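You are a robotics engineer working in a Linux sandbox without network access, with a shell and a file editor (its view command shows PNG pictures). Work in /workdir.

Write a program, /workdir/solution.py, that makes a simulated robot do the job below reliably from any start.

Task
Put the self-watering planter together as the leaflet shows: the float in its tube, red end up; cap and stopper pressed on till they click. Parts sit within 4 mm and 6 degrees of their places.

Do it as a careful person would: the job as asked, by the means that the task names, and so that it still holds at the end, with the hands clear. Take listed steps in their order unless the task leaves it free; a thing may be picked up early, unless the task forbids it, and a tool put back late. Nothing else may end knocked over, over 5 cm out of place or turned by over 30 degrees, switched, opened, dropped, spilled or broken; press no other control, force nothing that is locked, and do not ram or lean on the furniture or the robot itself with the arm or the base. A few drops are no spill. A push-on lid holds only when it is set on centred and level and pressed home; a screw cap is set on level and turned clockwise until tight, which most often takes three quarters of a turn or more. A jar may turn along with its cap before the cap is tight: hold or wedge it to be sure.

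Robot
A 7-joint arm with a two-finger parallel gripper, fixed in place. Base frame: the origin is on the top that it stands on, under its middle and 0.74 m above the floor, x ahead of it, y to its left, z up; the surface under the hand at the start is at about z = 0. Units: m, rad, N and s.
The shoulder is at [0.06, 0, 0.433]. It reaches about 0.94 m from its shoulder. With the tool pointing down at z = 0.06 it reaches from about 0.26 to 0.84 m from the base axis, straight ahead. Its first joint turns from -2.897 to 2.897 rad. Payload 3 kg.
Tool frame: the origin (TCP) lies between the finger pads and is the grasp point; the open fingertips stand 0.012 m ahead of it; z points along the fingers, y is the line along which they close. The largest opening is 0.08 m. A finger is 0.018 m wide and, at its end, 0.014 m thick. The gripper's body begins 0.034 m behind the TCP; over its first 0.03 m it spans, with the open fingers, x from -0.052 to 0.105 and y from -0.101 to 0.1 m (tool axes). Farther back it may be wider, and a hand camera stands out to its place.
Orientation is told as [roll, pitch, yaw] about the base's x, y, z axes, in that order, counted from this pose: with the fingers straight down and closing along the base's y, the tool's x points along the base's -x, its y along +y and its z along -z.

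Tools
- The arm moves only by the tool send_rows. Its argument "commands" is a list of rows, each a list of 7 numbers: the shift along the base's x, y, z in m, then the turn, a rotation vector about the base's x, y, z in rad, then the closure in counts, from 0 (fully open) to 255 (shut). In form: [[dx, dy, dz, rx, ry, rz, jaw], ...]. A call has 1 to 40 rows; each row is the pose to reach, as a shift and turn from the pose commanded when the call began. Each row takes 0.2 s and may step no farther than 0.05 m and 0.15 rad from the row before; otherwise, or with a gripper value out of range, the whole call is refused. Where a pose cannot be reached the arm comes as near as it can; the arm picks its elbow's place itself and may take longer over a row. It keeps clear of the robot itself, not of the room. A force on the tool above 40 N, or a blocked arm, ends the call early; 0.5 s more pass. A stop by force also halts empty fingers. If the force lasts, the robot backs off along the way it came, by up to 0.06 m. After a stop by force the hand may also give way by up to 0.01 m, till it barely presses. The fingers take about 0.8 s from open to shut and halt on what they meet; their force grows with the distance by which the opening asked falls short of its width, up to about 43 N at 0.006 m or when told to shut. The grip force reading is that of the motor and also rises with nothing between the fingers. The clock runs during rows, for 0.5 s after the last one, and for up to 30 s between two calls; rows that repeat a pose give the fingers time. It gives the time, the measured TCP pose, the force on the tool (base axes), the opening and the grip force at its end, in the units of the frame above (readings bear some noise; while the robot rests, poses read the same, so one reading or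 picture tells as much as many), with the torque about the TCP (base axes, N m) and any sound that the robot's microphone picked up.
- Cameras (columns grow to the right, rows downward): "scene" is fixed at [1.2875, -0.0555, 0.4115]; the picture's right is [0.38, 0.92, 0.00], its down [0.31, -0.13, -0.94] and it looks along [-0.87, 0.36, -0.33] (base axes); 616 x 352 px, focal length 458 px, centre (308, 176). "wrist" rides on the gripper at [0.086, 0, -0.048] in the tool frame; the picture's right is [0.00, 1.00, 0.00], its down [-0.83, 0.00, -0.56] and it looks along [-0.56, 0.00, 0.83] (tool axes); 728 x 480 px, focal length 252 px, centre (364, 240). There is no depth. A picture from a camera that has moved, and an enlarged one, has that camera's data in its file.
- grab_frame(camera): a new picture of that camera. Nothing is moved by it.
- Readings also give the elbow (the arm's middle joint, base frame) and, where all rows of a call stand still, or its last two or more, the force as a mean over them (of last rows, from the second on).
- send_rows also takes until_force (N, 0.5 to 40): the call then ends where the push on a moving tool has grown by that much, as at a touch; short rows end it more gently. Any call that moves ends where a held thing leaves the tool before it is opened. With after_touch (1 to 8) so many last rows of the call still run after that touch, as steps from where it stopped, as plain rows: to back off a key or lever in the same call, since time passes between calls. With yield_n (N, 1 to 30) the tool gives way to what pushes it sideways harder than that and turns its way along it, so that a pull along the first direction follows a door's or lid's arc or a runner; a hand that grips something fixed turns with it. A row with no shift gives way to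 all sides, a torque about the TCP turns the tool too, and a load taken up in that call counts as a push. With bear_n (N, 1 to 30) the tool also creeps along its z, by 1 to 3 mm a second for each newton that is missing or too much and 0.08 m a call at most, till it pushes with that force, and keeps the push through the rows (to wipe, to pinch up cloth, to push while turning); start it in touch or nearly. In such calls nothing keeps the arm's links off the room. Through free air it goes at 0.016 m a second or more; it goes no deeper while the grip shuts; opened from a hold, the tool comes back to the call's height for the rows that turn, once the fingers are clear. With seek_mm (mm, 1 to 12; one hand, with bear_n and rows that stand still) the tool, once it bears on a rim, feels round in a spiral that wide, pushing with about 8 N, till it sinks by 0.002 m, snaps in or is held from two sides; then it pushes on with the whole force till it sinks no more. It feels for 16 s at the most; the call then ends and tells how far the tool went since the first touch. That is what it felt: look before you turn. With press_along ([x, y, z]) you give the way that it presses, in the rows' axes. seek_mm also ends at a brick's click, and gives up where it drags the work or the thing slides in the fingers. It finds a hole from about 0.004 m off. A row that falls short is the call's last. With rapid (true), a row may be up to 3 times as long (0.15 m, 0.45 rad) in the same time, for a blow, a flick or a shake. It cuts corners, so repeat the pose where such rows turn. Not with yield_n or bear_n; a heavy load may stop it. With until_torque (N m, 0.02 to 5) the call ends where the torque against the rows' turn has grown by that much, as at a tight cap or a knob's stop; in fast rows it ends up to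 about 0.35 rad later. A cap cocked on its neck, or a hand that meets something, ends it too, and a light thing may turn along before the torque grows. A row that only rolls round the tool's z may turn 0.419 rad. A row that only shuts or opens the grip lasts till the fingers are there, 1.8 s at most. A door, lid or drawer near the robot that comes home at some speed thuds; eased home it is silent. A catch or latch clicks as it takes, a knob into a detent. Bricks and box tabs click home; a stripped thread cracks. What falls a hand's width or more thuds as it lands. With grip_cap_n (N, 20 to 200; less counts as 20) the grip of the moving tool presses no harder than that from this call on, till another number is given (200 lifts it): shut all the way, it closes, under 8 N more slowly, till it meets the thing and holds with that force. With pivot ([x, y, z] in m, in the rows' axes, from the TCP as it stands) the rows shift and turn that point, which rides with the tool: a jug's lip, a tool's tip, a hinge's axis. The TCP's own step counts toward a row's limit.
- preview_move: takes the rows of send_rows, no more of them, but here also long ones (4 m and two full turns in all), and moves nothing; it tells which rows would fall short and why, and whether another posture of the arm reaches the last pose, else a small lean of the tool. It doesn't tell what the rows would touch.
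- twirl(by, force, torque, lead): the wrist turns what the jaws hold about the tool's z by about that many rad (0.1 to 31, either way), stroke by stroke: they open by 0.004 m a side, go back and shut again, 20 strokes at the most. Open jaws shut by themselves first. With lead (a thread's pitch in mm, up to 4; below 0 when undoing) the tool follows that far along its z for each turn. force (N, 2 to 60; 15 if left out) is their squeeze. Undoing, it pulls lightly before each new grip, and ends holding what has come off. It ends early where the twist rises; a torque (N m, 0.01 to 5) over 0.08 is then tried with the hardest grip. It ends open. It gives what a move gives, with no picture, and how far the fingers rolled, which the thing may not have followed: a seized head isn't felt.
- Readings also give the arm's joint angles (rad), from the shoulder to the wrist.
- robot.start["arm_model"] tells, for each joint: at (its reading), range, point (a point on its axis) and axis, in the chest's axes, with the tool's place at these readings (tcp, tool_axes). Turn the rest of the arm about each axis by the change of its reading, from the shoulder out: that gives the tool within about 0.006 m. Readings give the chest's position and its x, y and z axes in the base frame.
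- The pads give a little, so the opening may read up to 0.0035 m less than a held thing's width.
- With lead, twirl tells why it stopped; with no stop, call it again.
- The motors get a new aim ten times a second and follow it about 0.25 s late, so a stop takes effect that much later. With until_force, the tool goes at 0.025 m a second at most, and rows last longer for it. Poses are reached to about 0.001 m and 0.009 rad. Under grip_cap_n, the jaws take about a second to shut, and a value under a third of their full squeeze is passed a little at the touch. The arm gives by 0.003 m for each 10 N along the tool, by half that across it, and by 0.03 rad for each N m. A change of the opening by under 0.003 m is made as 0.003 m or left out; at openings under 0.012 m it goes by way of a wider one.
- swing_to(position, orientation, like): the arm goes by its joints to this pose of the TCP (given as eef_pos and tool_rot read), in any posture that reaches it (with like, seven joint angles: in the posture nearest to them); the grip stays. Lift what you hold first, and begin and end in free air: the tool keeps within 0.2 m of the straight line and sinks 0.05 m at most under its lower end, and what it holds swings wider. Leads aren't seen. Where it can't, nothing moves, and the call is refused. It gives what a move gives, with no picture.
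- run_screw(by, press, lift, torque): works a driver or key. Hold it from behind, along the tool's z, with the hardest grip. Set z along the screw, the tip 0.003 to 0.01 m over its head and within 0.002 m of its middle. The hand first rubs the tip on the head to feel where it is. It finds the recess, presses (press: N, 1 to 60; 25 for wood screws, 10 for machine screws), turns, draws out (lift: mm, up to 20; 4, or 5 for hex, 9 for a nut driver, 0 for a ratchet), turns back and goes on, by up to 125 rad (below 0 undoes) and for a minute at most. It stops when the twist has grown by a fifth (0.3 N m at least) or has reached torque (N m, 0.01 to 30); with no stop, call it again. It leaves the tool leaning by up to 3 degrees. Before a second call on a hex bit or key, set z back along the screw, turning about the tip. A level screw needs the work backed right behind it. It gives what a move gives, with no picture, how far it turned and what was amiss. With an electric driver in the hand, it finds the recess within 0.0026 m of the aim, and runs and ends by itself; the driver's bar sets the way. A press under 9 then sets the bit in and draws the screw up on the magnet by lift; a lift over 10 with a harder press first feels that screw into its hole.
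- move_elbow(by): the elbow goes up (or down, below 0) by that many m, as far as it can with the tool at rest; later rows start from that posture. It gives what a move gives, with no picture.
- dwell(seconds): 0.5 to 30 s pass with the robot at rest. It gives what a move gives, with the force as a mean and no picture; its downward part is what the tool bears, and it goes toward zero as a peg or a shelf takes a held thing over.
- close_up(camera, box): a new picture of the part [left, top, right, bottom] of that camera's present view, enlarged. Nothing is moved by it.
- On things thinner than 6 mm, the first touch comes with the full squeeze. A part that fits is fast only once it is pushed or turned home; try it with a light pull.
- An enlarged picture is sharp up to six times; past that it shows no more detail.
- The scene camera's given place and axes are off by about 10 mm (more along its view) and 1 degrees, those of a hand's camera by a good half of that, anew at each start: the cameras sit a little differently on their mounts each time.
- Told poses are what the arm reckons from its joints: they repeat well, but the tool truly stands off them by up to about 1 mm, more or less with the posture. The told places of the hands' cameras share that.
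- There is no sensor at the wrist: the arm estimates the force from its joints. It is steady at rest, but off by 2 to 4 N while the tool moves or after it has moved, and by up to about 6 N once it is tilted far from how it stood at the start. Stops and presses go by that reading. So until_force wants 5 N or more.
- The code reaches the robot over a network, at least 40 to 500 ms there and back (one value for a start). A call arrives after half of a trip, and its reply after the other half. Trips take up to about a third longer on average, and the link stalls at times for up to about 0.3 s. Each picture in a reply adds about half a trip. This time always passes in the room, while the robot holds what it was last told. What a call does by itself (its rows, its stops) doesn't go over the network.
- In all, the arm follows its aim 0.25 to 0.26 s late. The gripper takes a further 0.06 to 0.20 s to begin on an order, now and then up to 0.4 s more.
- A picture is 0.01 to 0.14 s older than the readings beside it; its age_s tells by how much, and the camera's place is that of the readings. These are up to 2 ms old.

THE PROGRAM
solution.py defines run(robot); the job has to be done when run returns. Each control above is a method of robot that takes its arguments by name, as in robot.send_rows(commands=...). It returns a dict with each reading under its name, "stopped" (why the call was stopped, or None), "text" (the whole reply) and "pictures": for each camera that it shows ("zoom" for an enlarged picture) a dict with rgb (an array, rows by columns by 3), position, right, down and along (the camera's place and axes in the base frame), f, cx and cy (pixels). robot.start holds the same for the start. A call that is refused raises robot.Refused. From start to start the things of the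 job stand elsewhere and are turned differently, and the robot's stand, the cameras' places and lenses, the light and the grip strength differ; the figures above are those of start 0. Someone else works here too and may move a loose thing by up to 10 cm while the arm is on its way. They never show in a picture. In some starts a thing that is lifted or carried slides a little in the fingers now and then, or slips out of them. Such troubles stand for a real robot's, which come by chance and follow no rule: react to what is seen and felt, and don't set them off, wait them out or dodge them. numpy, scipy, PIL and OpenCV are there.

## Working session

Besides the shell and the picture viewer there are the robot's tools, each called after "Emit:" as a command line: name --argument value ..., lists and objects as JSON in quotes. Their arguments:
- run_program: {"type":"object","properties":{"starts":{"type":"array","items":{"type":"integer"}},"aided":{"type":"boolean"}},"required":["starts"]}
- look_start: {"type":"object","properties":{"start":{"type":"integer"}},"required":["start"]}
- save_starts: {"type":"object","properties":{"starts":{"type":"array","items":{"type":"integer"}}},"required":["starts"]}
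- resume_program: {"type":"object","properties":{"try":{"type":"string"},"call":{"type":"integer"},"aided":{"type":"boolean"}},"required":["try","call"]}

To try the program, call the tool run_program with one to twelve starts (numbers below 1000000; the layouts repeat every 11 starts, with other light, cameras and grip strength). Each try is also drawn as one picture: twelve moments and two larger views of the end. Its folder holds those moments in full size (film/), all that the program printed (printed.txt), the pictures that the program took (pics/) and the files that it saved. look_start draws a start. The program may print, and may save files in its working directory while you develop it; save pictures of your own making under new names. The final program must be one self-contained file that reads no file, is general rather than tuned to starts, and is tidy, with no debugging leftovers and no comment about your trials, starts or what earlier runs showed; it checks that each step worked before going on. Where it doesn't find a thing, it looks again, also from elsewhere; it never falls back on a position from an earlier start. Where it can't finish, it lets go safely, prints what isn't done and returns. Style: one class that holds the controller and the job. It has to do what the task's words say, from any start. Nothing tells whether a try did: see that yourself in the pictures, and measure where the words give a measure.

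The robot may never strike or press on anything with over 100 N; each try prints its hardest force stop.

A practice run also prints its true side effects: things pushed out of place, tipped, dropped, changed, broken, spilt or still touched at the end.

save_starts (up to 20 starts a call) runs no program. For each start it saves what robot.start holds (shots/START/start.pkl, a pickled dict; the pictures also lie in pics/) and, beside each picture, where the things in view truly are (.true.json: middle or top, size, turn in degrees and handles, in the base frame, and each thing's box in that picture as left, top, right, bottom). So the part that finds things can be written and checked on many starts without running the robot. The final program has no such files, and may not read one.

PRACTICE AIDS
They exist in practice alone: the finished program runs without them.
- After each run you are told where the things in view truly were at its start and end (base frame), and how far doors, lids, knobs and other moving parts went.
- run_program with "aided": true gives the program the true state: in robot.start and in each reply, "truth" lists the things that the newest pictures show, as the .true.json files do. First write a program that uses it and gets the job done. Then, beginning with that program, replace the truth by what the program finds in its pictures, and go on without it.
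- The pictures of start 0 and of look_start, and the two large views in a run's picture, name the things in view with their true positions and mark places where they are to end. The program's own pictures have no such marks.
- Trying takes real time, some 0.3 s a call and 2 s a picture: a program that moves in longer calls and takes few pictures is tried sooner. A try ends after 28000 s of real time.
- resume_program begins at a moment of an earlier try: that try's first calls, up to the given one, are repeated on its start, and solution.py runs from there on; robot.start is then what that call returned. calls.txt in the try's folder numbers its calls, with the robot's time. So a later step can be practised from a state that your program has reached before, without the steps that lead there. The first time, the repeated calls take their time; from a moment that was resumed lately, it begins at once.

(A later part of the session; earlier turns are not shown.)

```bash
cd /workdir; wc -l src/*.py dev/*.py; cat src/a_geometry.py
```

```text
   253 src/a_geometry.py
   175 src/b_parts.py
   345 src/c_vision.py
   770 src/d_job.py
    53 dev/base.py
    16 dev/e1.py
    37 dev/e2.py
    18 dev/e3.py
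    17 dev/e4.py
    45 dev/e5.py
    53 dev/e6.py
    42 dev/e7.py
     5 dev/ed.py
    28 dev/exp1.py
    10 dev/exp_head.py
    34 dev/leaf_fit.py
    33 dev/lib.py
    19 dev/m1.py
    23 dev/m2.py
    52 dev/m3.py
    29 dev/m4.py
    16 dev/map.py
    31 dev/mount_truth.py
   117 dev/mv.py
    10 dev/off.py
    19 dev/pad_fit.py
    13 dev/pad_view.py
    17 dev/probe8.py
    41 dev/recal.py
     9 dev/room.py
    23 dev/seed_eval.py
    27 dev/seed_views.py
    10 dev/show.py
    17 dev/slides.py
    13 dev/sum.py
    11 dev/t1.py
     8 dev/t10.py
    11 dev/t11.py
    21 dev/t12.py
     8 dev/t13.py
    28 dev/t14.py
    17 dev/t15.py
     7 dev/t16.py
    19 dev/t2.py
    20 dev/t3.py
    15 dev/t4.py
     4 dev/t5.py
    13 dev/t6.py
    15 dev/t7.py
    13 dev/t8.py
    16 dev/t9.py
    88 dev/trace.py
  2734 total
"""Assembles the self-watering planter in the order of its leaflet.

The wrist camera finds every part by fitting its outline; grasps and paths are
chosen against a model of the hand and of what stands around. Every step is
checked, and repeated from a new look where it did not work.
"""
import heapq
import itertools
from types import SimpleNamespace

import cv2
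import numpy as np
from scipy.spatial import cKDTree
from scipy.spatial.transform import Rotation

UP = np.array([0.0, 0.0, 1.0])


# ---------------------------------------------------------------- geometry

def turn(rotvec):
    return Rotation.from_rotvec(rotvec).as_matrix()


def frame(position=(0, 0, 0), axes=None):
    out = np.eye(4)
    out[:3, 3] = position
    if axes is not None:
        out[:3, :3] = axes
    return out


def upright(x, y, z, yaw=0.0):
    return frame((x, y, z), turn(yaw * UP))


def apply(place, points):
    return np.asarray(points) @ place[:3, :3].T + place[:3, 3]


def local(place, points):
    return (np.asarray(points) - place[:3, 3]) @ place[:3, :3]


def heading(place):
    return np.arctan2(place[1, 0], place[0, 0])


def tilt(place):
    return np.arccos(np.clip(place[2, 2], -1, 1))


def wrap(angle, period=2 * np.pi):
    return (angle + period / 2) % period - period / 2


def norm(vectors):
    return np.linalg.norm(vectors, axis=-1)


def ramp(value, start, end):
    return np.clip((value - start) / (end - start), 0, 1)


def ring(radius, z, x=0.0, count=36):
    angle = np.arange(count) * 2 * np.pi / count
    return np.stack([x + radius * np.cos(angle), radius * np.sin(angle), np.full(count, z)], 1)


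def lathe(*profile):
    return np.vstack([ring(radius, z) for radius, z in profile])


def rounded_rectangle(length, width, radius, z):
    points = ring(radius, z, count=24) @ turn(UP * np.pi / 24).T
    points[:, :2] += np.sign(points[:, :2]) * [length / 2 - radius, width / 2 - radius]
    return points


def box(x, y, z):
    """A box from its three ranges, as [middle, half size]."""
    ranges = np.array([x, y, z], float)
    return np.stack([ranges.mean(1), np.ptp(ranges, axis=1) / 2])


def corners(boxes):
    signs = np.array(list(itertools.product((-1, 1), repeat=3)))
    return (boxes[:, None, 0] + signs * boxes[:, None, 1]).reshape(-1, 3)


def box_skin(block, step=0.005):
    """Points on the faces of a box."""
    lines = [np.linspace(-half, half, int(2 * half / step) + 2) for half in block[1]]
    points = np.stack(np.meshgrid(*lines), -1).reshape(-1, 3)
    return block[0] + points[(abs(points) > block[1] - 1e-9).any(1)]


def balls(points, radius):
    return np.c_[points, np.full(len(points), radius)]


def round_skin(*profile, step=0.005):
    """Points on the surface that a profile of (radius, z) sweeps."""
    rings = []
    for a, b in itertools.pairwise(np.array(profile, float)):
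        for radius, z in np.linspace(a, b, int(norm(b - a) / step) + 2):
            rings.append(ring(radius, z, count=int(2 * np.pi * radius / step) + 1))
    return np.vstack(rings)


def best_first(starts, judge, budget):
    """Paths over a lattice, each as the states of its cells, in the order of the rank of their ends.

    judge(cell, path so far) gives (rank, state), or None where the cell is barred.
    """
    queue, seen, cells, path = [], set(), starts, []
    while len(seen) < budget:
        for cell in set(cells) - seen:
            seen.add(cell)
            verdict = judge(np.array(cell), path)
            if verdict:
                heapq.heappush(queue, (verdict[0] + 0.002 * len(path), cell, [*path, verdict[1]]))
        if not queue:
            return
        _, cell, path = heapq.heappop(queue)
        yield path
        cells = [tuple(cell + side * step) for side in (-1, 1) for step in np.eye(len(cell), dtype=int)]


# ---------------------------------------------------------------- the robot
# A pose of the hand is (x, y, z, yaw, lean, roll). Its yaw is not wrapped, so it also tells how far the wrist is wound.
# A lean above 0 raises the camera's side of the hand.

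SHOULDER = np.array([0.06, 0.0, 0.433])
UPPER_ARM, FOREARM, LINK_RADIUS = 0.327, 0.393, 0.07
WRIST_WIND = (-2.077, 3.648)
SHELF_FRONT, SHELF_LEVEL, WALL = 0.1, 0.58, 0.36
FINGERS_DOWN = np.diag([-1.0, 1.0, -1.0])
MOUNTING_PLATE = box((-0.2, 0.148), (-0.135, 0.2145), (0.066, 0.1))
POLE = box((-0.19, -0.14), (0.147, 0.197), (0.1, 0.7))
ROBOT_SKIN = np.vstack([box_skin(MOUNTING_PLATE, 0.008),
                        round_skin((0.045, 0.1), (0.045, 0.112), (0.025, 0.112), (0.025, 0.7), step=0.012) + POLE[0] * [1, 1, 0],
                        round_skin((0.13, 0), (0.13, 0.066), step=0.01),
                        round_skin((0.1, 0.1), (0.1, 0.35), (0.13, 0.38), (0.13, 0.55), step=0.02) + SHOULDER * [1, 1, 0]])


def tool_frame(pose):
    return frame(pose[:3], Rotation.from_euler('ZYX', pose[3:]).as_matrix() @ FINGERS_DOWN)


def azimuth(point):
    return np.arctan2(point[1] - SHOULDER[1], point[0] - SHOULDER[0])


def pose_of(tool, yaw=None):
    """The pose of a tool frame, with the yaw nearest to the given one, or else to the middle of the wrist's range."""
    pose = np.r_[tool[:3, 3], Rotation.from_matrix(tool[:3, :3] @ FINGERS_DOWN).as_euler('ZYX')]
    yaw = azimuth(apply(tool, -0.207 * UP)) + np.mean(WRIST_WIND) if yaw is None else yaw
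    pose[3] = yaw + wrap(pose[3] - yaw)
    return pose


def shifted(pose, shift):
    return pose + np.r_[shift, 0, 0, 0]


def arm_joints(pose):
    """Where the flange, the wrist and the elbow stand for a pose, with the elbow up."""
    tool = tool_frame(pose)
    flange = apply(tool, -0.207 * UP)
    outward = (flange - SHOULDER) * [1, 1, 0]
    across = outward - (outward @ tool[:3, 2]) * tool[:3, 2]
    wrist = flange - 0.088 * across / norm(across)
    span = norm(wrist - SHOULDER)
    bend = np.arccos(np.clip((span ** 2 + UPPER_ARM ** 2 - FOREARM ** 2) / (2 * span * UPPER_ARM), -1, 1))
    rise = np.arcsin((wrist - SHOULDER)[2] / span) + bend
    return flange, wrist, SHOULDER + UPPER_ARM * (np.cos(rise) * outward / norm(outward) + np.sin(rise) * UP)


def strain(pose, row):
    """A rough measure of how awkward a pose is for the arm: 0 at ease, above 1 out of bounds.

    row is the frame of the line of work, with y away from the robot: the wall behind it may carry shelves.
    """
    flange, wrist, elbow = arm_joints(pose)
    stretch, wind = norm(wrist - SHOULDER), pose[3] - azimuth(flange)
    past_pole = abs(azimuth(wrist) - 0.1 * np.sign(azimuth(wrist)))
    links = local(row, np.vstack([flange, np.linspace(wrist, elbow, 5)])) + LINK_RADIUS
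    shelved = np.maximum(np.minimum(links[:, 1] - SHELF_FRONT, links[:, 2] - SHELF_LEVEL), links[:, 1] - WALL).max()
    return max(0, (stretch - 0.66) / 0.054, (0.27 - stretch) / 0.06, (past_pole - 1.75) / 0.35, 1 + shelved / 0.02,
               (WRIST_WIND[0] + 0.5 - wind) / 0.55, (wind - WRIST_WIND[1] + 0.5) / 0.55)


def finger_boxes(gap):
    """Both fingers, from the tips back, and last the palm."""
    half = gap / 2
    sections = [(0.009, 0.0, 0.015, -0.0095, 0.012), (0.0105, 0.002, 0.020, -0.021, -0.0095),
                (0.0105, 0.005, 0.026, -0.034, -0.021)]
    fingers = [box((-x, x), sorted((side * (half + inner), side * (half + outer))), (back, front))
               for x, inner, outer, back, front in sections for side in (-1, 1)]
    return np.array([*fingers, box((-0.021, 0.021), (-0.102, 0.102), (-0.05, -0.034))])


def hand_bodies(gap, camera):
    """The hand as (frame, boxes) in the tool's frame."""
    housing = [box((-0.026, 0.026), (-0.102, 0.102), (-0.07, -0.05)),
               box((-0.032, 0.032), (-0.102, 0.102), (-0.105, -0.07)),
               box((-0.053, -0.02), (-0.017, 0.017), (-0.085, -0.043)),
               box((-0.045, 0.045), (-0.088, 0.045), (-0.15, -0.105)),
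               box((-0.06, 0.06), (-0.06, 0.06), (-0.27, -0.15))]
    return [(np.eye(4), np.vstack([finger_boxes(gap), housing])),
            (camera, np.array([box((-0.017, 0.017), (-0.017, 0.017), (-0.03, 0.002))])),
            (frame((0.06, 0, -0.08), turn([0, -0.58, 0])), np.array([box((-0.04, 0.04), (-0.012, 0.012), (-0.01, 0.01))]))]


def clearance(pose, bodies, obstacles, enough=0.02, floor=True):
    """The least distance of bodies that ride on the tool from the table and from obstacles (x, y, z, radius)."""
    tool, least = tool_frame(pose), enough
    for place, boxes in bodies:
        ends = corners(boxes)
        if floor:
            least = min(least, apply(tool @ place, ends)[:, 2].min())
        points = local(tool @ place, obstacles[:, :3])
        near = ((points > ends.min(0) - 2 * enough) & (points < ends.max(0) + 2 * enough)).all(1)
        if near.any():
            beyond = abs(points[near, None] - boxes[:, 0]) - boxes[:, 1]
            distance = norm(np.maximum(beyond, 0)) + np.minimum(beyond.max(-1), 0)
            least = min(least, (distance.min(1) - obstacles[near, 3]).min())
    return least


def spread(poses, step, angle):
    """The poses along straight legs through the given ones, the first left out."""
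    out = []
    for a, b in itertools.pairwise(poses):
        count = np.ceil(max(norm(b[:3] - a[:3]) / step, abs(b[3:] - a[3:]).sum() / angle, 1))
        out.extend(np.linspace(a, b, int(count) + 1)[1:])
    return out


def sweep(start, goal):
    """Poses that lead from one pose to another round the robot's column."""
    ends = np.array([[azimuth(pose), norm((pose - np.r_[SHOULDER, 0, 0, 0])[:2]), *pose[2:]] for pose in (start, goal)])
    count = int(max(abs(ends[1] - ends[0]) / [0.3, 9, 9, 0.9, 9, 9])) + 2
    return [np.r_[SHOULDER[:2] + radius * np.array([np.cos(angle), np.sin(angle)]), rest]
            for angle, radius, *rest in np.linspace(*ends, count)]


def eased(pose, straighten):
    """A pose like this one at an easy distance from the robot, where the hand can turn freely."""
    outward = pose[:2] - SHOULDER[:2]
    radius = np.clip(norm(outward), 0.36, 0.6)
    return np.r_[SHOULDER[:2] + outward * radius / norm(outward), pose[2:4], pose[4:] * (not straighten)]
```

```bash
cd /workdir; cat src/b_parts.py
```

```text
# ---------------------------------------------------------------- the parts
# A part's own frame has its origin under the middle of its foot.

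BASKET_HOLES = (0.056, -0.056)
GAUGE_HOLE = 0.108
RACK = box((-0.113, -0.01), (-0.065, -0.025), (0.009, 0.035))
TUBE_SOCKET = np.array([-0.09, -0.045, 0.009])


def shape(name, solids, holes=(), symmetry=0.0, sunk=False):
    """How a part looks: convex solids with their colours, and the rims of holes through the first of them.

    symmetry is the turn about z after which it looks the same (0: round); walls hide the near edges of a sunk one.
    """
    points = np.vstack([solid for solid, _ in solids])
    return SimpleNamespace(name=name, solids=solids, holes=holes, symmetry=symmetry, sunk=sunk, colour=solids[0][1],
                           size=np.ptp(solids[0][0], axis=0), middle=points[:, 2].max() / 2 * UP)


def part(looks, skin, seated=None, sure=0.7, width=None, stances=()):
    """A part: how it looks, loose and seated, points on its skin, and the support that makes a find of it sure.

    width is what the pads hold; stances are the hand's (cost, lean, level of the fingertips over the foot).
    """
    low, high = skin.min(0), skin.max(0)
    shares = [(1, 1, 1)] if looks.symmetry else [(1, 0.38, 1), (0.75, 0.75, 1), (0.38, 1, 1)]
    bounds = np.array([[low + high, (high - low) * share] for share in shares]) / 2
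    return SimpleNamespace(**vars(looks), skin=skin, bounds=bounds, seated=seated or looks, sure=sure, width=width,
                           stances=stances)


def gentle(level):
    leans = (0.0, -0.12, 0.12, -0.22, 0.22, -0.32, 0.32, -0.42, 0.42, 0.55, -0.5, 0.68)
    return [(0.15 * rank, lean, level) for rank, lean in enumerate(leans)]


def make_parts():
    walls = box_skin(box((-0.135, 0.135), (-0.05, 0.05), (0.02, 0.07)), 0.004)
    walls = np.vstack([walls[(abs(walls[:, :2]) > [0.134, 0.049]).any(1)], walls * [0.963, 0.9, 1]])
    walls = walls[(abs(walls[:, :2]) > [0.129, 0.044]).any(1) & (walls[:, 2] > 0.03)]
    trough = part(shape('trough', [(np.vstack([rounded_rectangle(0.264, 0.097, 0.011, 0.001),
                                               rounded_rectangle(0.2698, 0.098, 0.011, 0.0685),
                                               rounded_rectangle(0.267, 0.095, 0.01, 0.07)]), 'teal')],
                        symmetry=np.pi), walls, sure=0.6)

    board_top = box_skin(box((-0.135, 0.135), (-0.08, 0.08), (0.009, 0.009)), 0.008)
    board = part(shape('board', [(np.vstack([rounded_rectangle(0.27, 0.16, 0.001, z) for z in (0, 0.009)]), 'wood')],
                       symmetry=np.pi),
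                 np.vstack([board_top, box_skin(RACK)]), sure=0.5)

    plate = [(np.vstack([rounded_rectangle(0.2553, 0.0853, 0.007, z) for z in (0, 0.005)]), 'clay'),
             (lathe((0.0152, 0.005), (0.0152, 0.024)), 'clay')]
    bores = list(zip((*BASKET_HOLES, GAUGE_HOLE), (0.025, 0.025, 0.0123)))
    holes = [(ring(radius, 0, x), ring(radius, 0.005, x)) for x, radius in bores]
    top = box_skin(box((-0.128, 0.128), (-0.043, 0.043), (0.005, 0.005)))
    for x, radius in bores:
        top = top[norm(top[:, :2] - [x, 0]) > radius]
    deck = part(shape('deck', plate, holes, 2 * np.pi),
                np.vstack([top, round_skin((0.0152, 0.005), (0.0152, 0.024), (0.011, 0.024))]),
                shape('deck', plate, holes, 2 * np.pi, sunk=True), sure=0.72, width=0.0304, stances=gentle(0.0075))

    head = (lathe((0.0143, 0.009), (0.0153, 0.01), (0.0153, 0.0228), (0.0141, 0.024)), 'blue')
    stopper = part(shape('stopper', [head, (lathe((0.0096, 0), (0.0096, 0.009)), 'blue')]),
                   round_skin((0.0096, 0), (0.0153, 0.009), (0.0153, 0.024), (0, 0.024)), shape('stopper', [head]),
                   sure=0.7, width=0.0306, stances=gentle(0.0105))

    collar = (lathe((0.0155, 0.053), (0.0155, 0.057)), 'smoke')
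    tube = part(shape('tube', [collar, (lathe((0.01125, 0), (0.01125, 0.104)), 'clear')]),
                np.vstack([round_skin((0.01125, 0), (0.01125, 0.104)), ring(0.0155, 0.057)]),
                shape('tube', [collar, (lathe((0.01125, 0.057), (0.01125, 0.104)), 'clear')]),
                sure=0.62, width=0.0225, stances=gentle(0.079))

    knob = (lathe((0.005, 0.0685), (0.006, 0.0695), (0.006, 0.086), (0.0045, 0.088)), 'red')
    float_ = part(shape('float', [knob, (lathe((0.002, 0.036), (0.002, 0.0685)), 'red'),
                                  (lathe((0.007, 0), (0.007, 0.035)), 'clear')]),
                  round_skin((0.007, 0), (0.007, 0.036), (0.002, 0.038), (0.002, 0.066), (0.006, 0.0685),
                             (0.006, 0.088), (0, 0.088)),
                  shape('float', [(knob[0], 'pink')]), sure=0.5, width=0.012, stances=gentle(0.072))

    cap = part(shape('cap', [(lathe((0.015, 0), (0.015, 0.013), (0.014, 0.014)), 'green')]),
               round_skin((0.015, 0), (0.015, 0.014), (0, 0.014)), sure=0.7, width=0.03, stances=gentle(0.003))

    rim = (lathe((0.029, 0.035), (0.029, 0.046)), 'black')
    basket = part(shape('basket', [rim, (lathe((0.0188, 0), (0.0223, 0.035)), 'black')]),
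                  round_skin((0.0188, 0), (0.0223, 0.035), (0.029, 0.035), (0.029, 0.046), (0.021, 0.046)),
                  shape('basket', [rim]), sure=0.72, width=0.058, stances=gentle(0.038))

    leaves = [(np.reshape(rim_mm, (-1, 3)) / 1000, 'green') for rim_mm in (
        (-0.5, 0, 79, 5.5, 1, 81.5, 11.5, 5.5, 87, 11.5, 11.5, 91, 7.5, 20, 93.5,
         0, 33, 94.5, -5, 23, 94, -10.5, 12.5, 93, -11, 5.5, 87.5, -6.5, 1.5, 83),
        (0, -1.5, 79, -7, -2.5, 81.5, -11, -8, 85.5, -10.5, -14.5, 89, -5.5, -23.5, 90,
         0, -33.5, 91, 5.5, -24, 90, 10, -16.5, 89, 12, -9, 85.5, 9, -3.5, 80.5))]
    leaf = np.vstack([ring(share, 0, count=20) * [0.013, 0.018, 0] + [0, 0.018, 0] for share in (1, 0.5)])
    leaf[:, 2] = np.interp(leaf[:, 1], (0, 0.006, 0.0125, 0.036), (0.077, 0.0855, 0.09, 0.093))
    crown = ((0.0186, 0.042), (0.0182, 0.051), (0.0165, 0.053))
    seedling = part(shape('seedling', [(lathe((0.0134, 0), (0.0144, 0.001), *crown), 'soil')] + leaves, symmetry=np.pi),
                    np.vstack([round_skin((0.0144, 0), *crown, (0.002, 0.053), (0.002, 0.078)), leaf, leaf * [1, -1, 1]]),
                    shape('seedling', [(lathe(*crown), 'soil')] + leaves, symmetry=np.pi),
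                    sure=0.55, width=0.0365,
                    stances=((0, 0.8, 0.041), (0.15, 0.87, 0.041), (0.3, 0.73, 0.041), (4, 0.0, 0.0485)))
    return trough, board, deck, stopper, tube, float_, cap, basket, seedling


TROUGH, BOARD, DECK, STOPPER, TUBE, FLOAT, CAP, BASKET, SEEDLING = make_parts()
PAD_CORNER = np.array([0.009, 0.049, 0.01])
OPEN_PADS = shape('pads', [((PAD_CORNER - [[0, 0, 0], [0, 0.007, 0], [0, 0.007, 0.015], [0, 0, 0.015]]) * [1, side, 1],
                            'rubber') for side in (-1, 1)])


def motion(kind, before, after):
    """The least motion that takes a part from one place to another, as far as its looks tell."""
    flips = (0, np.pi) if kind.symmetry == np.pi else (0,)
    return max((after @ upright(0, 0, 0, flip) @ np.linalg.inv(before) for flip in flips), key=np.trace)


def laid(kind, angle):
    """A part on the ground, turned about its y, with its middle over the origin."""
    axes = turn([0, angle, 0])
    return frame(np.r_[-(axes @ kind.skin.mean(0))[:2], -(kind.skin @ axes[2]).min()], axes)


def on_side(kind, side=1):
    return min((laid(kind, side * angle) for angle in np.arange(1.2, 1.9, 0.02)),
               key=lambda place: apply(place, kind.skin.mean(0))[2])


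def standing(looks):
    """The ways in which a part may stand, as far as its first solid tells them apart."""
    oblong = looks.size[0] > 1.2 * looks.size[1]
    return [upright(0, 0, 0, yaw) for yaw in (np.arange(24) * np.pi / 24 if oblong else [0])]


def fallen(kind):
    """The other ways in which a part may come to lie, by their kind: on its side and upside down."""
    if kind is DECK:
        return []
    side = on_side(kind)
    sides = [[upright(0, 0, 0, yaw) @ side for yaw in half + np.arange(12) * np.pi / 12] for half in (0, np.pi)]
    return sides + [[laid(kind, np.pi)]] * (kind in (STOPPER, BASKET))


def grips(kind, place, ground):
    """(cost, tool frame, the part's frame) of each way to have a part between the pads."""
    spins, stances = np.arange(48) * np.pi / 24, kind.stances
    if tilt(place) > 0.3:
        stances = [(0.6 * abs(lean), lean, kind.stances[0][2]) for lean in np.arange(-3.1, 3.15, 0.1)]
        if tilt(place) < 2.8:
            spins = np.arctan2(place[2, 1], place[2, 0]) + np.array([0, np.pi])
    for (cost, lean, level), spin in itertools.product(stances, spins):
        height = level + max(0.012 * np.cos(lean) + 0.009 * abs(np.sin(lean)), 0.006)
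        spun = place @ upright(0, 0, 0, spin)
        tool = spun @ tool_frame(np.array([0.003 * (kind is SEEDLING) * np.sin(lean), 0, height, 0, lean, 0]))
        tool[2, 3] += max(0, ground + 0.002 - apply(tool, corners(finger_boxes(kind.width)[:2]))[:, 2].min())
        if tool[2, 2] < -0.6:
            yield cost, tool, place if kind.symmetry else spun


FINGERTIPS = np.vstack([box_skin(block, 0.002) for block in finger_boxes(0.08)[:2]])


def hooked(x, y, *angles):
    """The pose in which the open hand, turned by these angles, dips its lower fingertip into a hole of the lying deck."""
    points = apply(tool_frame(np.r_[0, 0, 0, angles]), FINGERTIPS)
    low = points[:, 2].min()
    dipped = points[points[:, 2] < low + 0.004, :2]
    return np.r_[[x, y] - (dipped.min(0) + dipped.max(0)) / 2, 0.0012 - low, angles]


def towed(place, hole, to):
    """Where the lying deck trails to when its hole at that x is dragged a short way, to a point."""
    shift = np.r_[to - apply(place, [hole, 0, 0])[:2], 0]
    swing = hole * (place[:3, 1] @ shift) / (0.07 ** 2 + hole ** 2)
    return frame(shift) @ place @ upright(hole, 0, 0, swing) @ frame((-hole, 0, 0))
```

```bash
cd /workdir; cat src/c_vision.py
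```

```text
# ---------------------------------------------------------------- vision

# How much a pixel looks like a colour, from its log(red/green), log(blue/green) and brightness.
COLOURS = {
    'teal': lambda r, b, v: ramp(r, -0.04, -0.2) * ramp(b, 0.33, 0.22) * ramp(b, -0.3, -0.18),
    'clay': lambda r, b, v: ramp(r + 0.35 * b, 0.05, 0.12) * ramp(r - b, 0.25, 0.5) * ramp(r, 0.85, 0.7),
    'wood': lambda r, b, v: ramp(r - b, 0.08, 0.2) * ramp(r, 0.3, 0.24) * ramp(r, -0.04, 0.02),
    'blue': lambda r, b, v: ramp(r, -0.2, -0.45) * ramp(b, 0.15, 0.3),
    'green': lambda r, b, v: ramp(r, -0.04, -0.16) * ramp(b, -0.1, -0.24),
    'red': lambda r, b, v: ramp(r, 0.5, 0.9),
    'pink': lambda r, b, v: ramp(r + b, 0.08, 0.25),
    'black': lambda r, b, v: ramp(v, 85, 45) * ramp(abs(r - b), 0.45, 0.2) * ramp(abs(r), 0.3, 0.15),
    'rubber': lambda r, b, v: ramp(v, 110, 70),
    'soil': lambda r, b, v: ramp(r + 0.35 * b, 0.09, 0.17) * ramp(r + b, -0.32, -0.16) * ramp(v, 115, 75),
    'smoke': lambda r, b, v: ramp(b - r, -0.2, 0.0) * ramp(b - r, 0.35, 0.22) * ramp(v, 45, 70),
}


def colour_cast(rgb):
    """The gains that make the nearly grey pixels of a picture grey."""
    pixels = rgb[::4, ::4].reshape(-1, 3) + 1.0
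    grey = pixels[(np.ptp(pixels, axis=1) < 0.22 * pixels.max(1)) & (pixels.min(1) > 70)]
    return 1 / np.median(grey / grey.mean(1, keepdims=True), axis=0)


def make_view(picture, gains, mount):
    """A picture with its camera; told is the camera's given frame, eye the corrected one."""
    axes = np.stack([picture['right'], picture['down'], picture['along']], 1)
    told = frame(picture['position'], Rotation.from_matrix(axes).as_matrix())
    exposure = np.clip(165 / np.percentile(picture['rgb'][::4, ::4].mean(-1), 85), 1, 2)
    height, width = picture['rgb'].shape[:2]
    return SimpleNamespace(rgb=(picture['rgb'] * gains * exposure).astype(np.float32), told=told, eye=told @ mount,
                           f=picture['f'], centre=np.array([picture['cx'], picture['cy']]) - 0.5, maps={},
                           grain=np.sqrt(max(1.0, picture['f'] / 252)), depth=np.full((height // 4, width // 4), 9.0))


def screened(view, bodies):
    """The view, knowing what the bodies (frame, boxes) hide from it."""
    rows, columns = view.depth.shape
    directions = rays(view, np.stack(np.meshgrid(np.arange(columns), np.arange(rows)), -1) * 4 + 1.5)
    depth = np.full(view.depth.shape, 9.0)
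    for place, boxes in bodies:
        start, along = local(place, view.eye[:3, 3]), directions @ place[:3, :3] + 1e-9
        for middle, half in boxes:
            a, b = (middle - half - start) / along, (middle + half - start) / along
            enter, leave = np.minimum(a, b).max(-1), np.maximum(a, b).min(-1)
            depth = np.minimum(depth, np.where((enter < leave) & (enter > 0), enter, 9.0))
    return SimpleNamespace(**{**vars(view), 'depth': np.minimum(view.depth, cv2.erode(depth, np.ones((3, 3))))})


def rays(view, pixels):
    slope = (pixels - view.centre) / view.f
    return np.concatenate([slope, np.ones_like(slope[..., :1])], -1) @ view.eye[:3, :3].T


def project(view, points):
    seen = local(view.eye, points)
    return view.centre + view.f * seen[..., :2] / np.maximum(seen[..., 2:], 0.005)


def in_sight(view, points):
    pixels, depth = project(view, points), local(view.eye, points)[..., 2]
    limit = np.array(view.rgb.shape[1::-1])
    cell = (np.clip(pixels, 0, limit - 1) // 4).astype(int)
    inside = ((pixels > 5) & (pixels < limit - 6)).all(-1)
    return inside & (depth > 0.02) & (depth < view.depth[cell[..., 1], cell[..., 0]])


def sample(image, pixels):
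    flat = pixels.reshape(-1, 2).astype(np.float32)
    padded = np.resize(flat, (len(flat) // 1024 + 1, 1024, 2))
    values = cv2.remap(image, padded, None, cv2.INTER_LINEAR, borderMode=cv2.BORDER_REPLICATE)
    return values.reshape(-1, *image.shape[2:])[:len(flat)].reshape(*pixels.shape[:-1], *image.shape[2:])


def likeness(view, colour):
    if not view.maps:
        smooth = cv2.GaussianBlur(view.rgb, (0, 0), 0.6 * view.grain)
        log = np.log(smooth + 6)
        view.maps['tones'] = log[..., 0] - log[..., 1], log[..., 2] - log[..., 1], smooth.mean(-1)
    if colour not in view.maps:
        view.maps[colour] = COLOURS[colour](*view.maps['tones']).astype(np.float32)
    return view.maps[colour]


def polygon_sides(polygon):
    """Length and outward normal of each side."""
    sides = np.roll(polygon, -1, 0) - polygon
    lengths = norm(sides) + 1e-9
    normals = sides[:, ::-1] * [1, -1] / lengths[:, None]
    return lengths, normals * np.sign(((polygon - polygon.mean(0)) * normals).sum())


def within(polygon, pixels):
    return ((pixels[:, None] - polygon) * polygon_sides(polygon)[1]).sum(-1).max(1) < 0.5


def outline(view, looks, place, count=140):
    """A silhouette as far as it is in sight: its points, their outward normals in the picture and their colours."""
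    loops = []
    for solid, colour in looks.solids:
        points = apply(place, solid)
        hull = cv2.convexHull(project(view, points).astype(np.float32), returnPoints=False)[:, 0]
        loops.append((points[hull], colour, None))
    covers = [project(view, loop[0]) for loop in loops]
    for rims in looks.holes:
        for rim, other in (rims, rims[::-1]):
            loops.append((apply(place, rim), looks.colour, project(view, apply(place, other))))
    spacing = sum(polygon_sides(cover)[0].sum() for cover in covers) / count
    out = []
    for index, (loop, colour, opening) in enumerate(loops):
        lengths, normals = polygon_sides(project(view, loop))
        ends = np.cumsum(lengths)
        along = np.arange(spacing / 2, ends[-1], spacing)
        side = np.searchsorted(ends, along)
        share = ((ends[side] - along) / lengths[side])[:, None]
        points, normals = loop[side] * share + np.roll(loop, -1, 0)[side] * (1 - share), normals[side]
        pixels, keep = project(view, points), np.ones(len(side), bool)
        for other, cover in enumerate(covers):
            if other != (index if opening is None else 0) and loops[other][1] != 'clear':
                keep &= ~within(cover, pixels)
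        if opening is not None:
            keep, normals = keep & within(opening, pixels), -normals
        if looks.sunk and index == 0:
            keep &= ((project(view, points + 0.007 * UP) - pixels) * normals).sum(1) > 0
        out.append((points[keep], normals[keep], np.full(keep.sum(), colour)))
    points, normals, colours = (np.concatenate(column) for column in zip(*out))
    seen = in_sight(view, points)
    return SimpleNamespace(points=points[seen], normals=normals[seen], colours=colours[seen],
                           share=seen.sum() / max(len(seen), 1))


def find_edges(view, line, reach):
    """How far (pixels) the picture's edge lies from each point of an outline, up to reach (m); nan where none shows."""
    unit = view.grain / 2
    steps = int(max(reach * view.f / np.median(local(view.eye, line.points)[:, 2]) / unit, 3)) + 6
    offsets = np.arange(-steps, steps + 1) * unit
    pixels = project(view, line.points)[:, None] + offsets[:, None] * line.normals[:, None]
    sideways = 3 * unit * line.normals[:, None, ::-1] * [1, -1]
    profile = sum(sample(view.rgb, pixels + k * sideways) for k in (-1, 0, 1)) / 3
    slope = norm(profile[:, 8:-4] - profile[:, 4:-8])
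    change = np.ones_like(slope)
    for colour in set(line.colours) - {'clear'}:
        like = sample(likeness(view, colour), pixels[line.colours == colour])
        change[line.colours == colour] = (like[:, :-12] + like[:, 2:-10] - like[:, 12:] - like[:, 10:-2]) / 2
    offsets = offsets[6:-6]
    peak = np.zeros(slope.shape, bool)
    peak[:, 1:-1] = (slope[:, 1:-1] >= slope[:, :-2]) & (slope[:, 1:-1] > slope[:, 2:])
    merit = (peak & (change > 0.3) & (slope > 7)) * change * np.sqrt(slope) * (1 - 0.5 * abs(offsets) / offsets[-1])
    rows, best = np.arange(len(slope)), np.clip(merit.argmax(1), 1, len(offsets) - 2)
    before, at, after = (slope[rows, best + k] for k in (-1, 0, 1))
    fine = 0.5 * (before - after) / np.minimum(before - 2 * at + after, -1e-6)
    return np.where(merit.max(1) > 0, offsets[best] + unit * fine, np.nan)


def support(view, looks, place):
    """The share of a silhouette that the picture bears out; it counts less where little of it is in sight."""
    line = outline(view, looks, place)
    own = line.colours != 'clear'
    if own.sum() < 12:
        return 0.0
    slack = max(view.grain, 0.001 * view.f / local(view.eye, place[:3, 3])[2])
    return np.mean(abs(find_edges(view, line, 0.0012)[own]) < slack) * min(1, line.share / 0.6)


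def edge_terms(view, looks, place, reach):
    """Misfits of an outline, the points they belong to, and how a shift of each point changes its misfit."""
    line = outline(view, looks, place)
    if len(line.points) < 10:
        return np.zeros(0), np.zeros((0, 3)), np.zeros((0, 3))
    misfit = find_edges(view, line, reach)
    found = np.isfinite(misfit)
    seen, normals = local(view.eye, line.points[found]), line.normals[found]
    gradient = np.c_[normals, -(normals * seen[:, :2]).sum(1) / seen[:, 2]] * view.f / seen[:, 2:]
    return misfit[found] / view.grain, line.points[found], gradient @ view.eye[:3, :3].T / view.grain


def motion_terms(points, gradient, pivot):
    gradient = gradient @ pivot[:3, :3]
    return np.c_[gradient, np.cross(local(pivot, points), gradient)]


def nudged(place, pivot, step):
    return pivot @ frame(step[:3], turn(step[3:])) @ np.linalg.inv(pivot) @ place


def robust_step(terms, misfit, give, moved, scale):
    """One reweighted least-squares step; give is how far each unknown is expected to stray from where it began."""
    terms, step = terms * give, np.zeros(len(give))
    for _ in range(5):
        weighted = terms.T / (1 + ((misfit - terms @ step) / scale) ** 2)
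        step = np.linalg.solve(weighted @ terms + np.eye(len(give)), weighted @ misfit - moved / (give + 1e-12))
    return step * give


def align(views, looks, place, give, reach=0.004, pivot=None):
    """Moves a silhouette onto the edges in the views, by shifts and turns in the pivot's frame."""
    pivot = upright(*apply(place, looks.middle)) if pivot is None else pivot
    if looks.name != 'seedling':
        return pulled(views, looks, place, give, reach, pivot)
    fits = (pulled(views, looks, place @ upright(0, 0, 0, flip), give, reach, pivot) for flip in (0, np.pi))
    return max(fits, key=lambda fit: sum(support(view, looks, fit) for view in views))


def pulled(views, looks, place, give, reach, pivot):
    give, moved = np.array(give, float), np.zeros(6)
    for share in (1, 0.7, 0.4, 0.2, 0.1):
        terms = [edge_terms(view, looks, place, reach * share) for view in views]
        misfit, points, gradient = map(np.concatenate, zip(*terms))
        if len(misfit) > 10:
            step = robust_step(motion_terms(points, gradient, pivot), misfit, give, moved,
                               max(0.4, np.median(abs(misfit))))
            place, moved = nudged(place, pivot, step), moved + step
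    return place


def contrast(view, looks, place, shifts=np.zeros((1, 3)), colours=None):
    """How much more a silhouette has its colours inside than outside, for each shift of it."""
    line = outline(view, looks, place, 60)
    margin = 0.8 * search_step(looks) * line.normals @ view.eye[:3, :2].T
    total, seen = np.zeros(len(shifts)), np.zeros(len(shifts))
    for colour in set(line.colours) & (colours or COLOURS.keys()):
        like, own = likeness(view, colour), line.colours == colour
        points = shifts[:, None] + line.points[own]
        step = sample(like, project(view, points - margin[own])) - sample(like, project(view, points + margin[own]))
        visible = in_sight(view, points)
        total, seen = total + (step * visible).sum(1), seen + visible.sum(1)
    return total / np.maximum(seen, max(12, 0.6 * (line.colours == looks.colour).sum() / max(line.share, 0.01)))


def search_step(looks):
    return np.clip(np.sort(looks.size)[1] / 10, 0.002, 0.008)


def matches(view, looks, rests, near, radius):
    """The places whose silhouettes suit the picture's colours best; rests are the ways to lie at x = y = 0."""
    like, step = likeness(view, looks.colour), search_step(looks)
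    line = np.arange(-radius, radius + step, step)
    grid = np.stack(np.meshgrid(near[0] + line, near[1] + line, [0.0]), -1).reshape(-1, 3)
    grid = grid[(abs(project(view, grid + rests[0][2, 3] * UP) - view.centre) < 1.3 * view.centre).all(1)]
    core = looks.solids[0][0]
    core = (0.8 * core + 0.2 * core.mean(0))[::len(core) // 12 + 1]
    found = []
    for rest in rests:
        filled = sample(like, project(view, grid[:, None] + apply(rest, core))).mean(1)
        cells = grid[np.argsort(-filled)[:min((filled > 0.4).sum(), 5000)]]
        tiles = np.unique(cells // max(0.08, looks.size[0]), axis=0, return_inverse=True)[1].ravel()
        for tile in np.unique(tiles):
            group = cells[tiles == tile]
            scores = contrast(view, looks, frame(group.mean(0)) @ rest, group - group.mean(0), {looks.colour})
            found += [(scores[k], frame(group[k]) @ rest) for k in np.argsort(-scores)[:40] if scores[k] > 0.25]
    best = []
    for _, place in sorted(found, key=lambda entry: -entry[0]):
        if len(best) < 5 and all(norm(apply(place, core.mean(0)) - apply(other, core.mean(0))) > 6 * step
                                 for other in best):
            best.append(place)
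    return best


def settled(view, looks, place, level):
    """A place moved along the line of sight till its origin is at that level."""
    ray = apply(place, looks.solids[0][0].mean(0)) - view.eye[:3, 3]
    return frame(ray * (level - place[2, 3]) / ray[2]) @ place


def detect(view, looks, rests, near, radius, ground=lambda point: 0.0):
    """(support, place) of whatever resembles a part, the best first; ground gives the level under a point."""
    found = []
    for place in matches(view, looks, [frame(ground(near) * UP) @ rest for rest in rests], near, radius):
        place = settled(view, looks, place, place[2, 3] + ground(place[:3, 3]) - ground(near))
        if looks.symmetry and looks.size[0] < 1.2 * looks.size[1]:
            place = max((place @ upright(0, 0, 0, spin) for spin in np.arange(12) * np.pi / 12),
                        key=lambda spun: contrast(view, looks, spun)[0])
        give = (0.01, 0.01, 0.008 * (looks.size[0] > 0.1), 0, 0, 0.2 if looks.symmetry or tilt(place) > 0.5 else 0)
        fits = [align([view], looks, place @ upright(0, 0, 0, flip), give, max(0.004, 0.04 * looks.size[0]))
                for flip in ((0, np.pi) if looks.holes else (0,))]
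        place = max(fits, key=lambda fit: contrast(view, looks, fit)[0])
        found.append((support(view, looks, place), place))
    return sorted(found, key=lambda entry: -entry[0])


def locate(views, looks, place):
    """(support, place) of a find that is fitted to several views: as it is thought to rest, or else freely."""
    spin = 0.1 if looks.symmetry or tilt(place) > 0.5 else 0
    resting = align(views, looks, place, (0.005, 0.005, 0, 0, 0, spin), 0.006)
    free = align(views, looks, place, (0.01, 0.01, 0.01, 0.15, 0.15, spin), 0.015)
    quality = [np.mean([support(view, looks, fit) for view in views]) for fit in (resting, free)]
    return (quality[1] - 0.1, free) if quality[1] - 0.1 > quality[0] else (quality[0], resting)


def pad_terms(view, reach):
    """The misfits of the open pads' tips and outer edges, and how a motion of the camera changes them."""
    bare = SimpleNamespace(**{**vars(view), 'depth': view.depth + 9})
    misfit, points, gradient = edge_terms(bare, OPEN_PADS, view.tool, reach)
    crisp = (abs(local(view.tool, points)) > PAD_CORNER - [-1, 1e-5, 1e-5]).any(1)
    return misfit[crisp], -motion_terms(points, gradient, view.eye)[crisp]


def calibrate(sightings, mount):
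    """Fits the camera's mount to the open fingers and to things, with their places; sightings are (thing, its views)."""
    give = np.concatenate([[0.005] * 3, [0.01] * 3] + [
        [0.01, 0.01, 0.0001, 0, 0, 0.05 if thing.part.symmetry else 0] for thing, _ in sightings])
    moved = np.zeros(len(give))
    for reach in (0.012, 0.008, 0.005, 0.003, 0.002, 0.001, 0.001):
        terms, misfits = [], []
        for index, (thing, views) in enumerate(sightings, 1):
            for view in views:
                view.eye = view.told @ mount
                misfit, points, gradient = edge_terms(view, thing.part, thing.place, reach)
                rows = np.zeros((len(misfit), len(give)))
                rows[:, :6] = -motion_terms(points, gradient, view.eye)
                rows[:, 6 * index:6 * index + 6] = motion_terms(points, gradient, thing.place)
                terms.append(rows)
                misfits.append(misfit)
        for misfit, rows in (pad_terms(view, reach) for view in sightings[0][1]):
            terms.append(np.pad(rows, ((0, 0), (0, len(give) - 6))))
            misfits.append(misfit)
        misfit = np.concatenate(misfits)
        step = robust_step(np.vstack(terms), misfit, give, moved, max(0.5, 1.5 * np.median(abs(misfit))))
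        moved += step
        mount = mount @ frame(step[:3], turn(step[3:6]))
        for (thing, _), own in zip(sightings, step[6:].reshape(-1, 6)):
            thing.place = nudged(thing.place, thing.place, own)
    return mount


def raised_points(first, second):
    """Points of textured things that stand above the table, from two views side by side."""
    greys = [np.clip(view.rgb.mean(-1), 0, 255).astype(np.uint8) for view in (first, second)]
    clear = [cv2.resize((view.depth > 8).astype(np.uint8), greys[0].shape[::-1]) for view in (first, second)]
    sift = cv2.SIFT_create(contrastThreshold=0.015, edgeThreshold=15)
    (spots_a, marks_a), (spots_b, marks_b) = map(sift.detectAndCompute, greys, clear)
    if min(len(spots_a), len(spots_b)) < 2 or norm(second.eye[:3, 3] - first.eye[:3, 3]) < 0.03:
        return np.zeros((0, 3))
    pairs = [a for a, b in cv2.BFMatcher().knnMatch(marks_a, marks_b, k=2) if a.distance < 0.75 * b.distance]
    ray_a = rays(first, np.reshape([spots_a[pair.queryIdx].pt for pair in pairs], (-1, 2)))
    ray_b = rays(second, np.reshape([spots_b[pair.trainIdx].pt for pair in pairs], (-1, 2)))
    base, across = second.eye[:3, 3] - first.eye[:3, 3], np.cross(ray_a, ray_b)
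    depth = (np.cross(base, ray_b) * across).sum(1) / (norm(across) ** 2 + 1e-12)
    miss = abs(across @ base) / (norm(across) + 1e-12)
    points = first.eye[:3, 3] + depth[:, None] * ray_a
    points = points[(depth > 0.1) & (depth < 0.7) & (miss < 0.006 * depth) & (points[:, 2] > 0.02)]
    return points[cKDTree(points).query_ball_point(points, 0.03, return_length=True) > 3]
```

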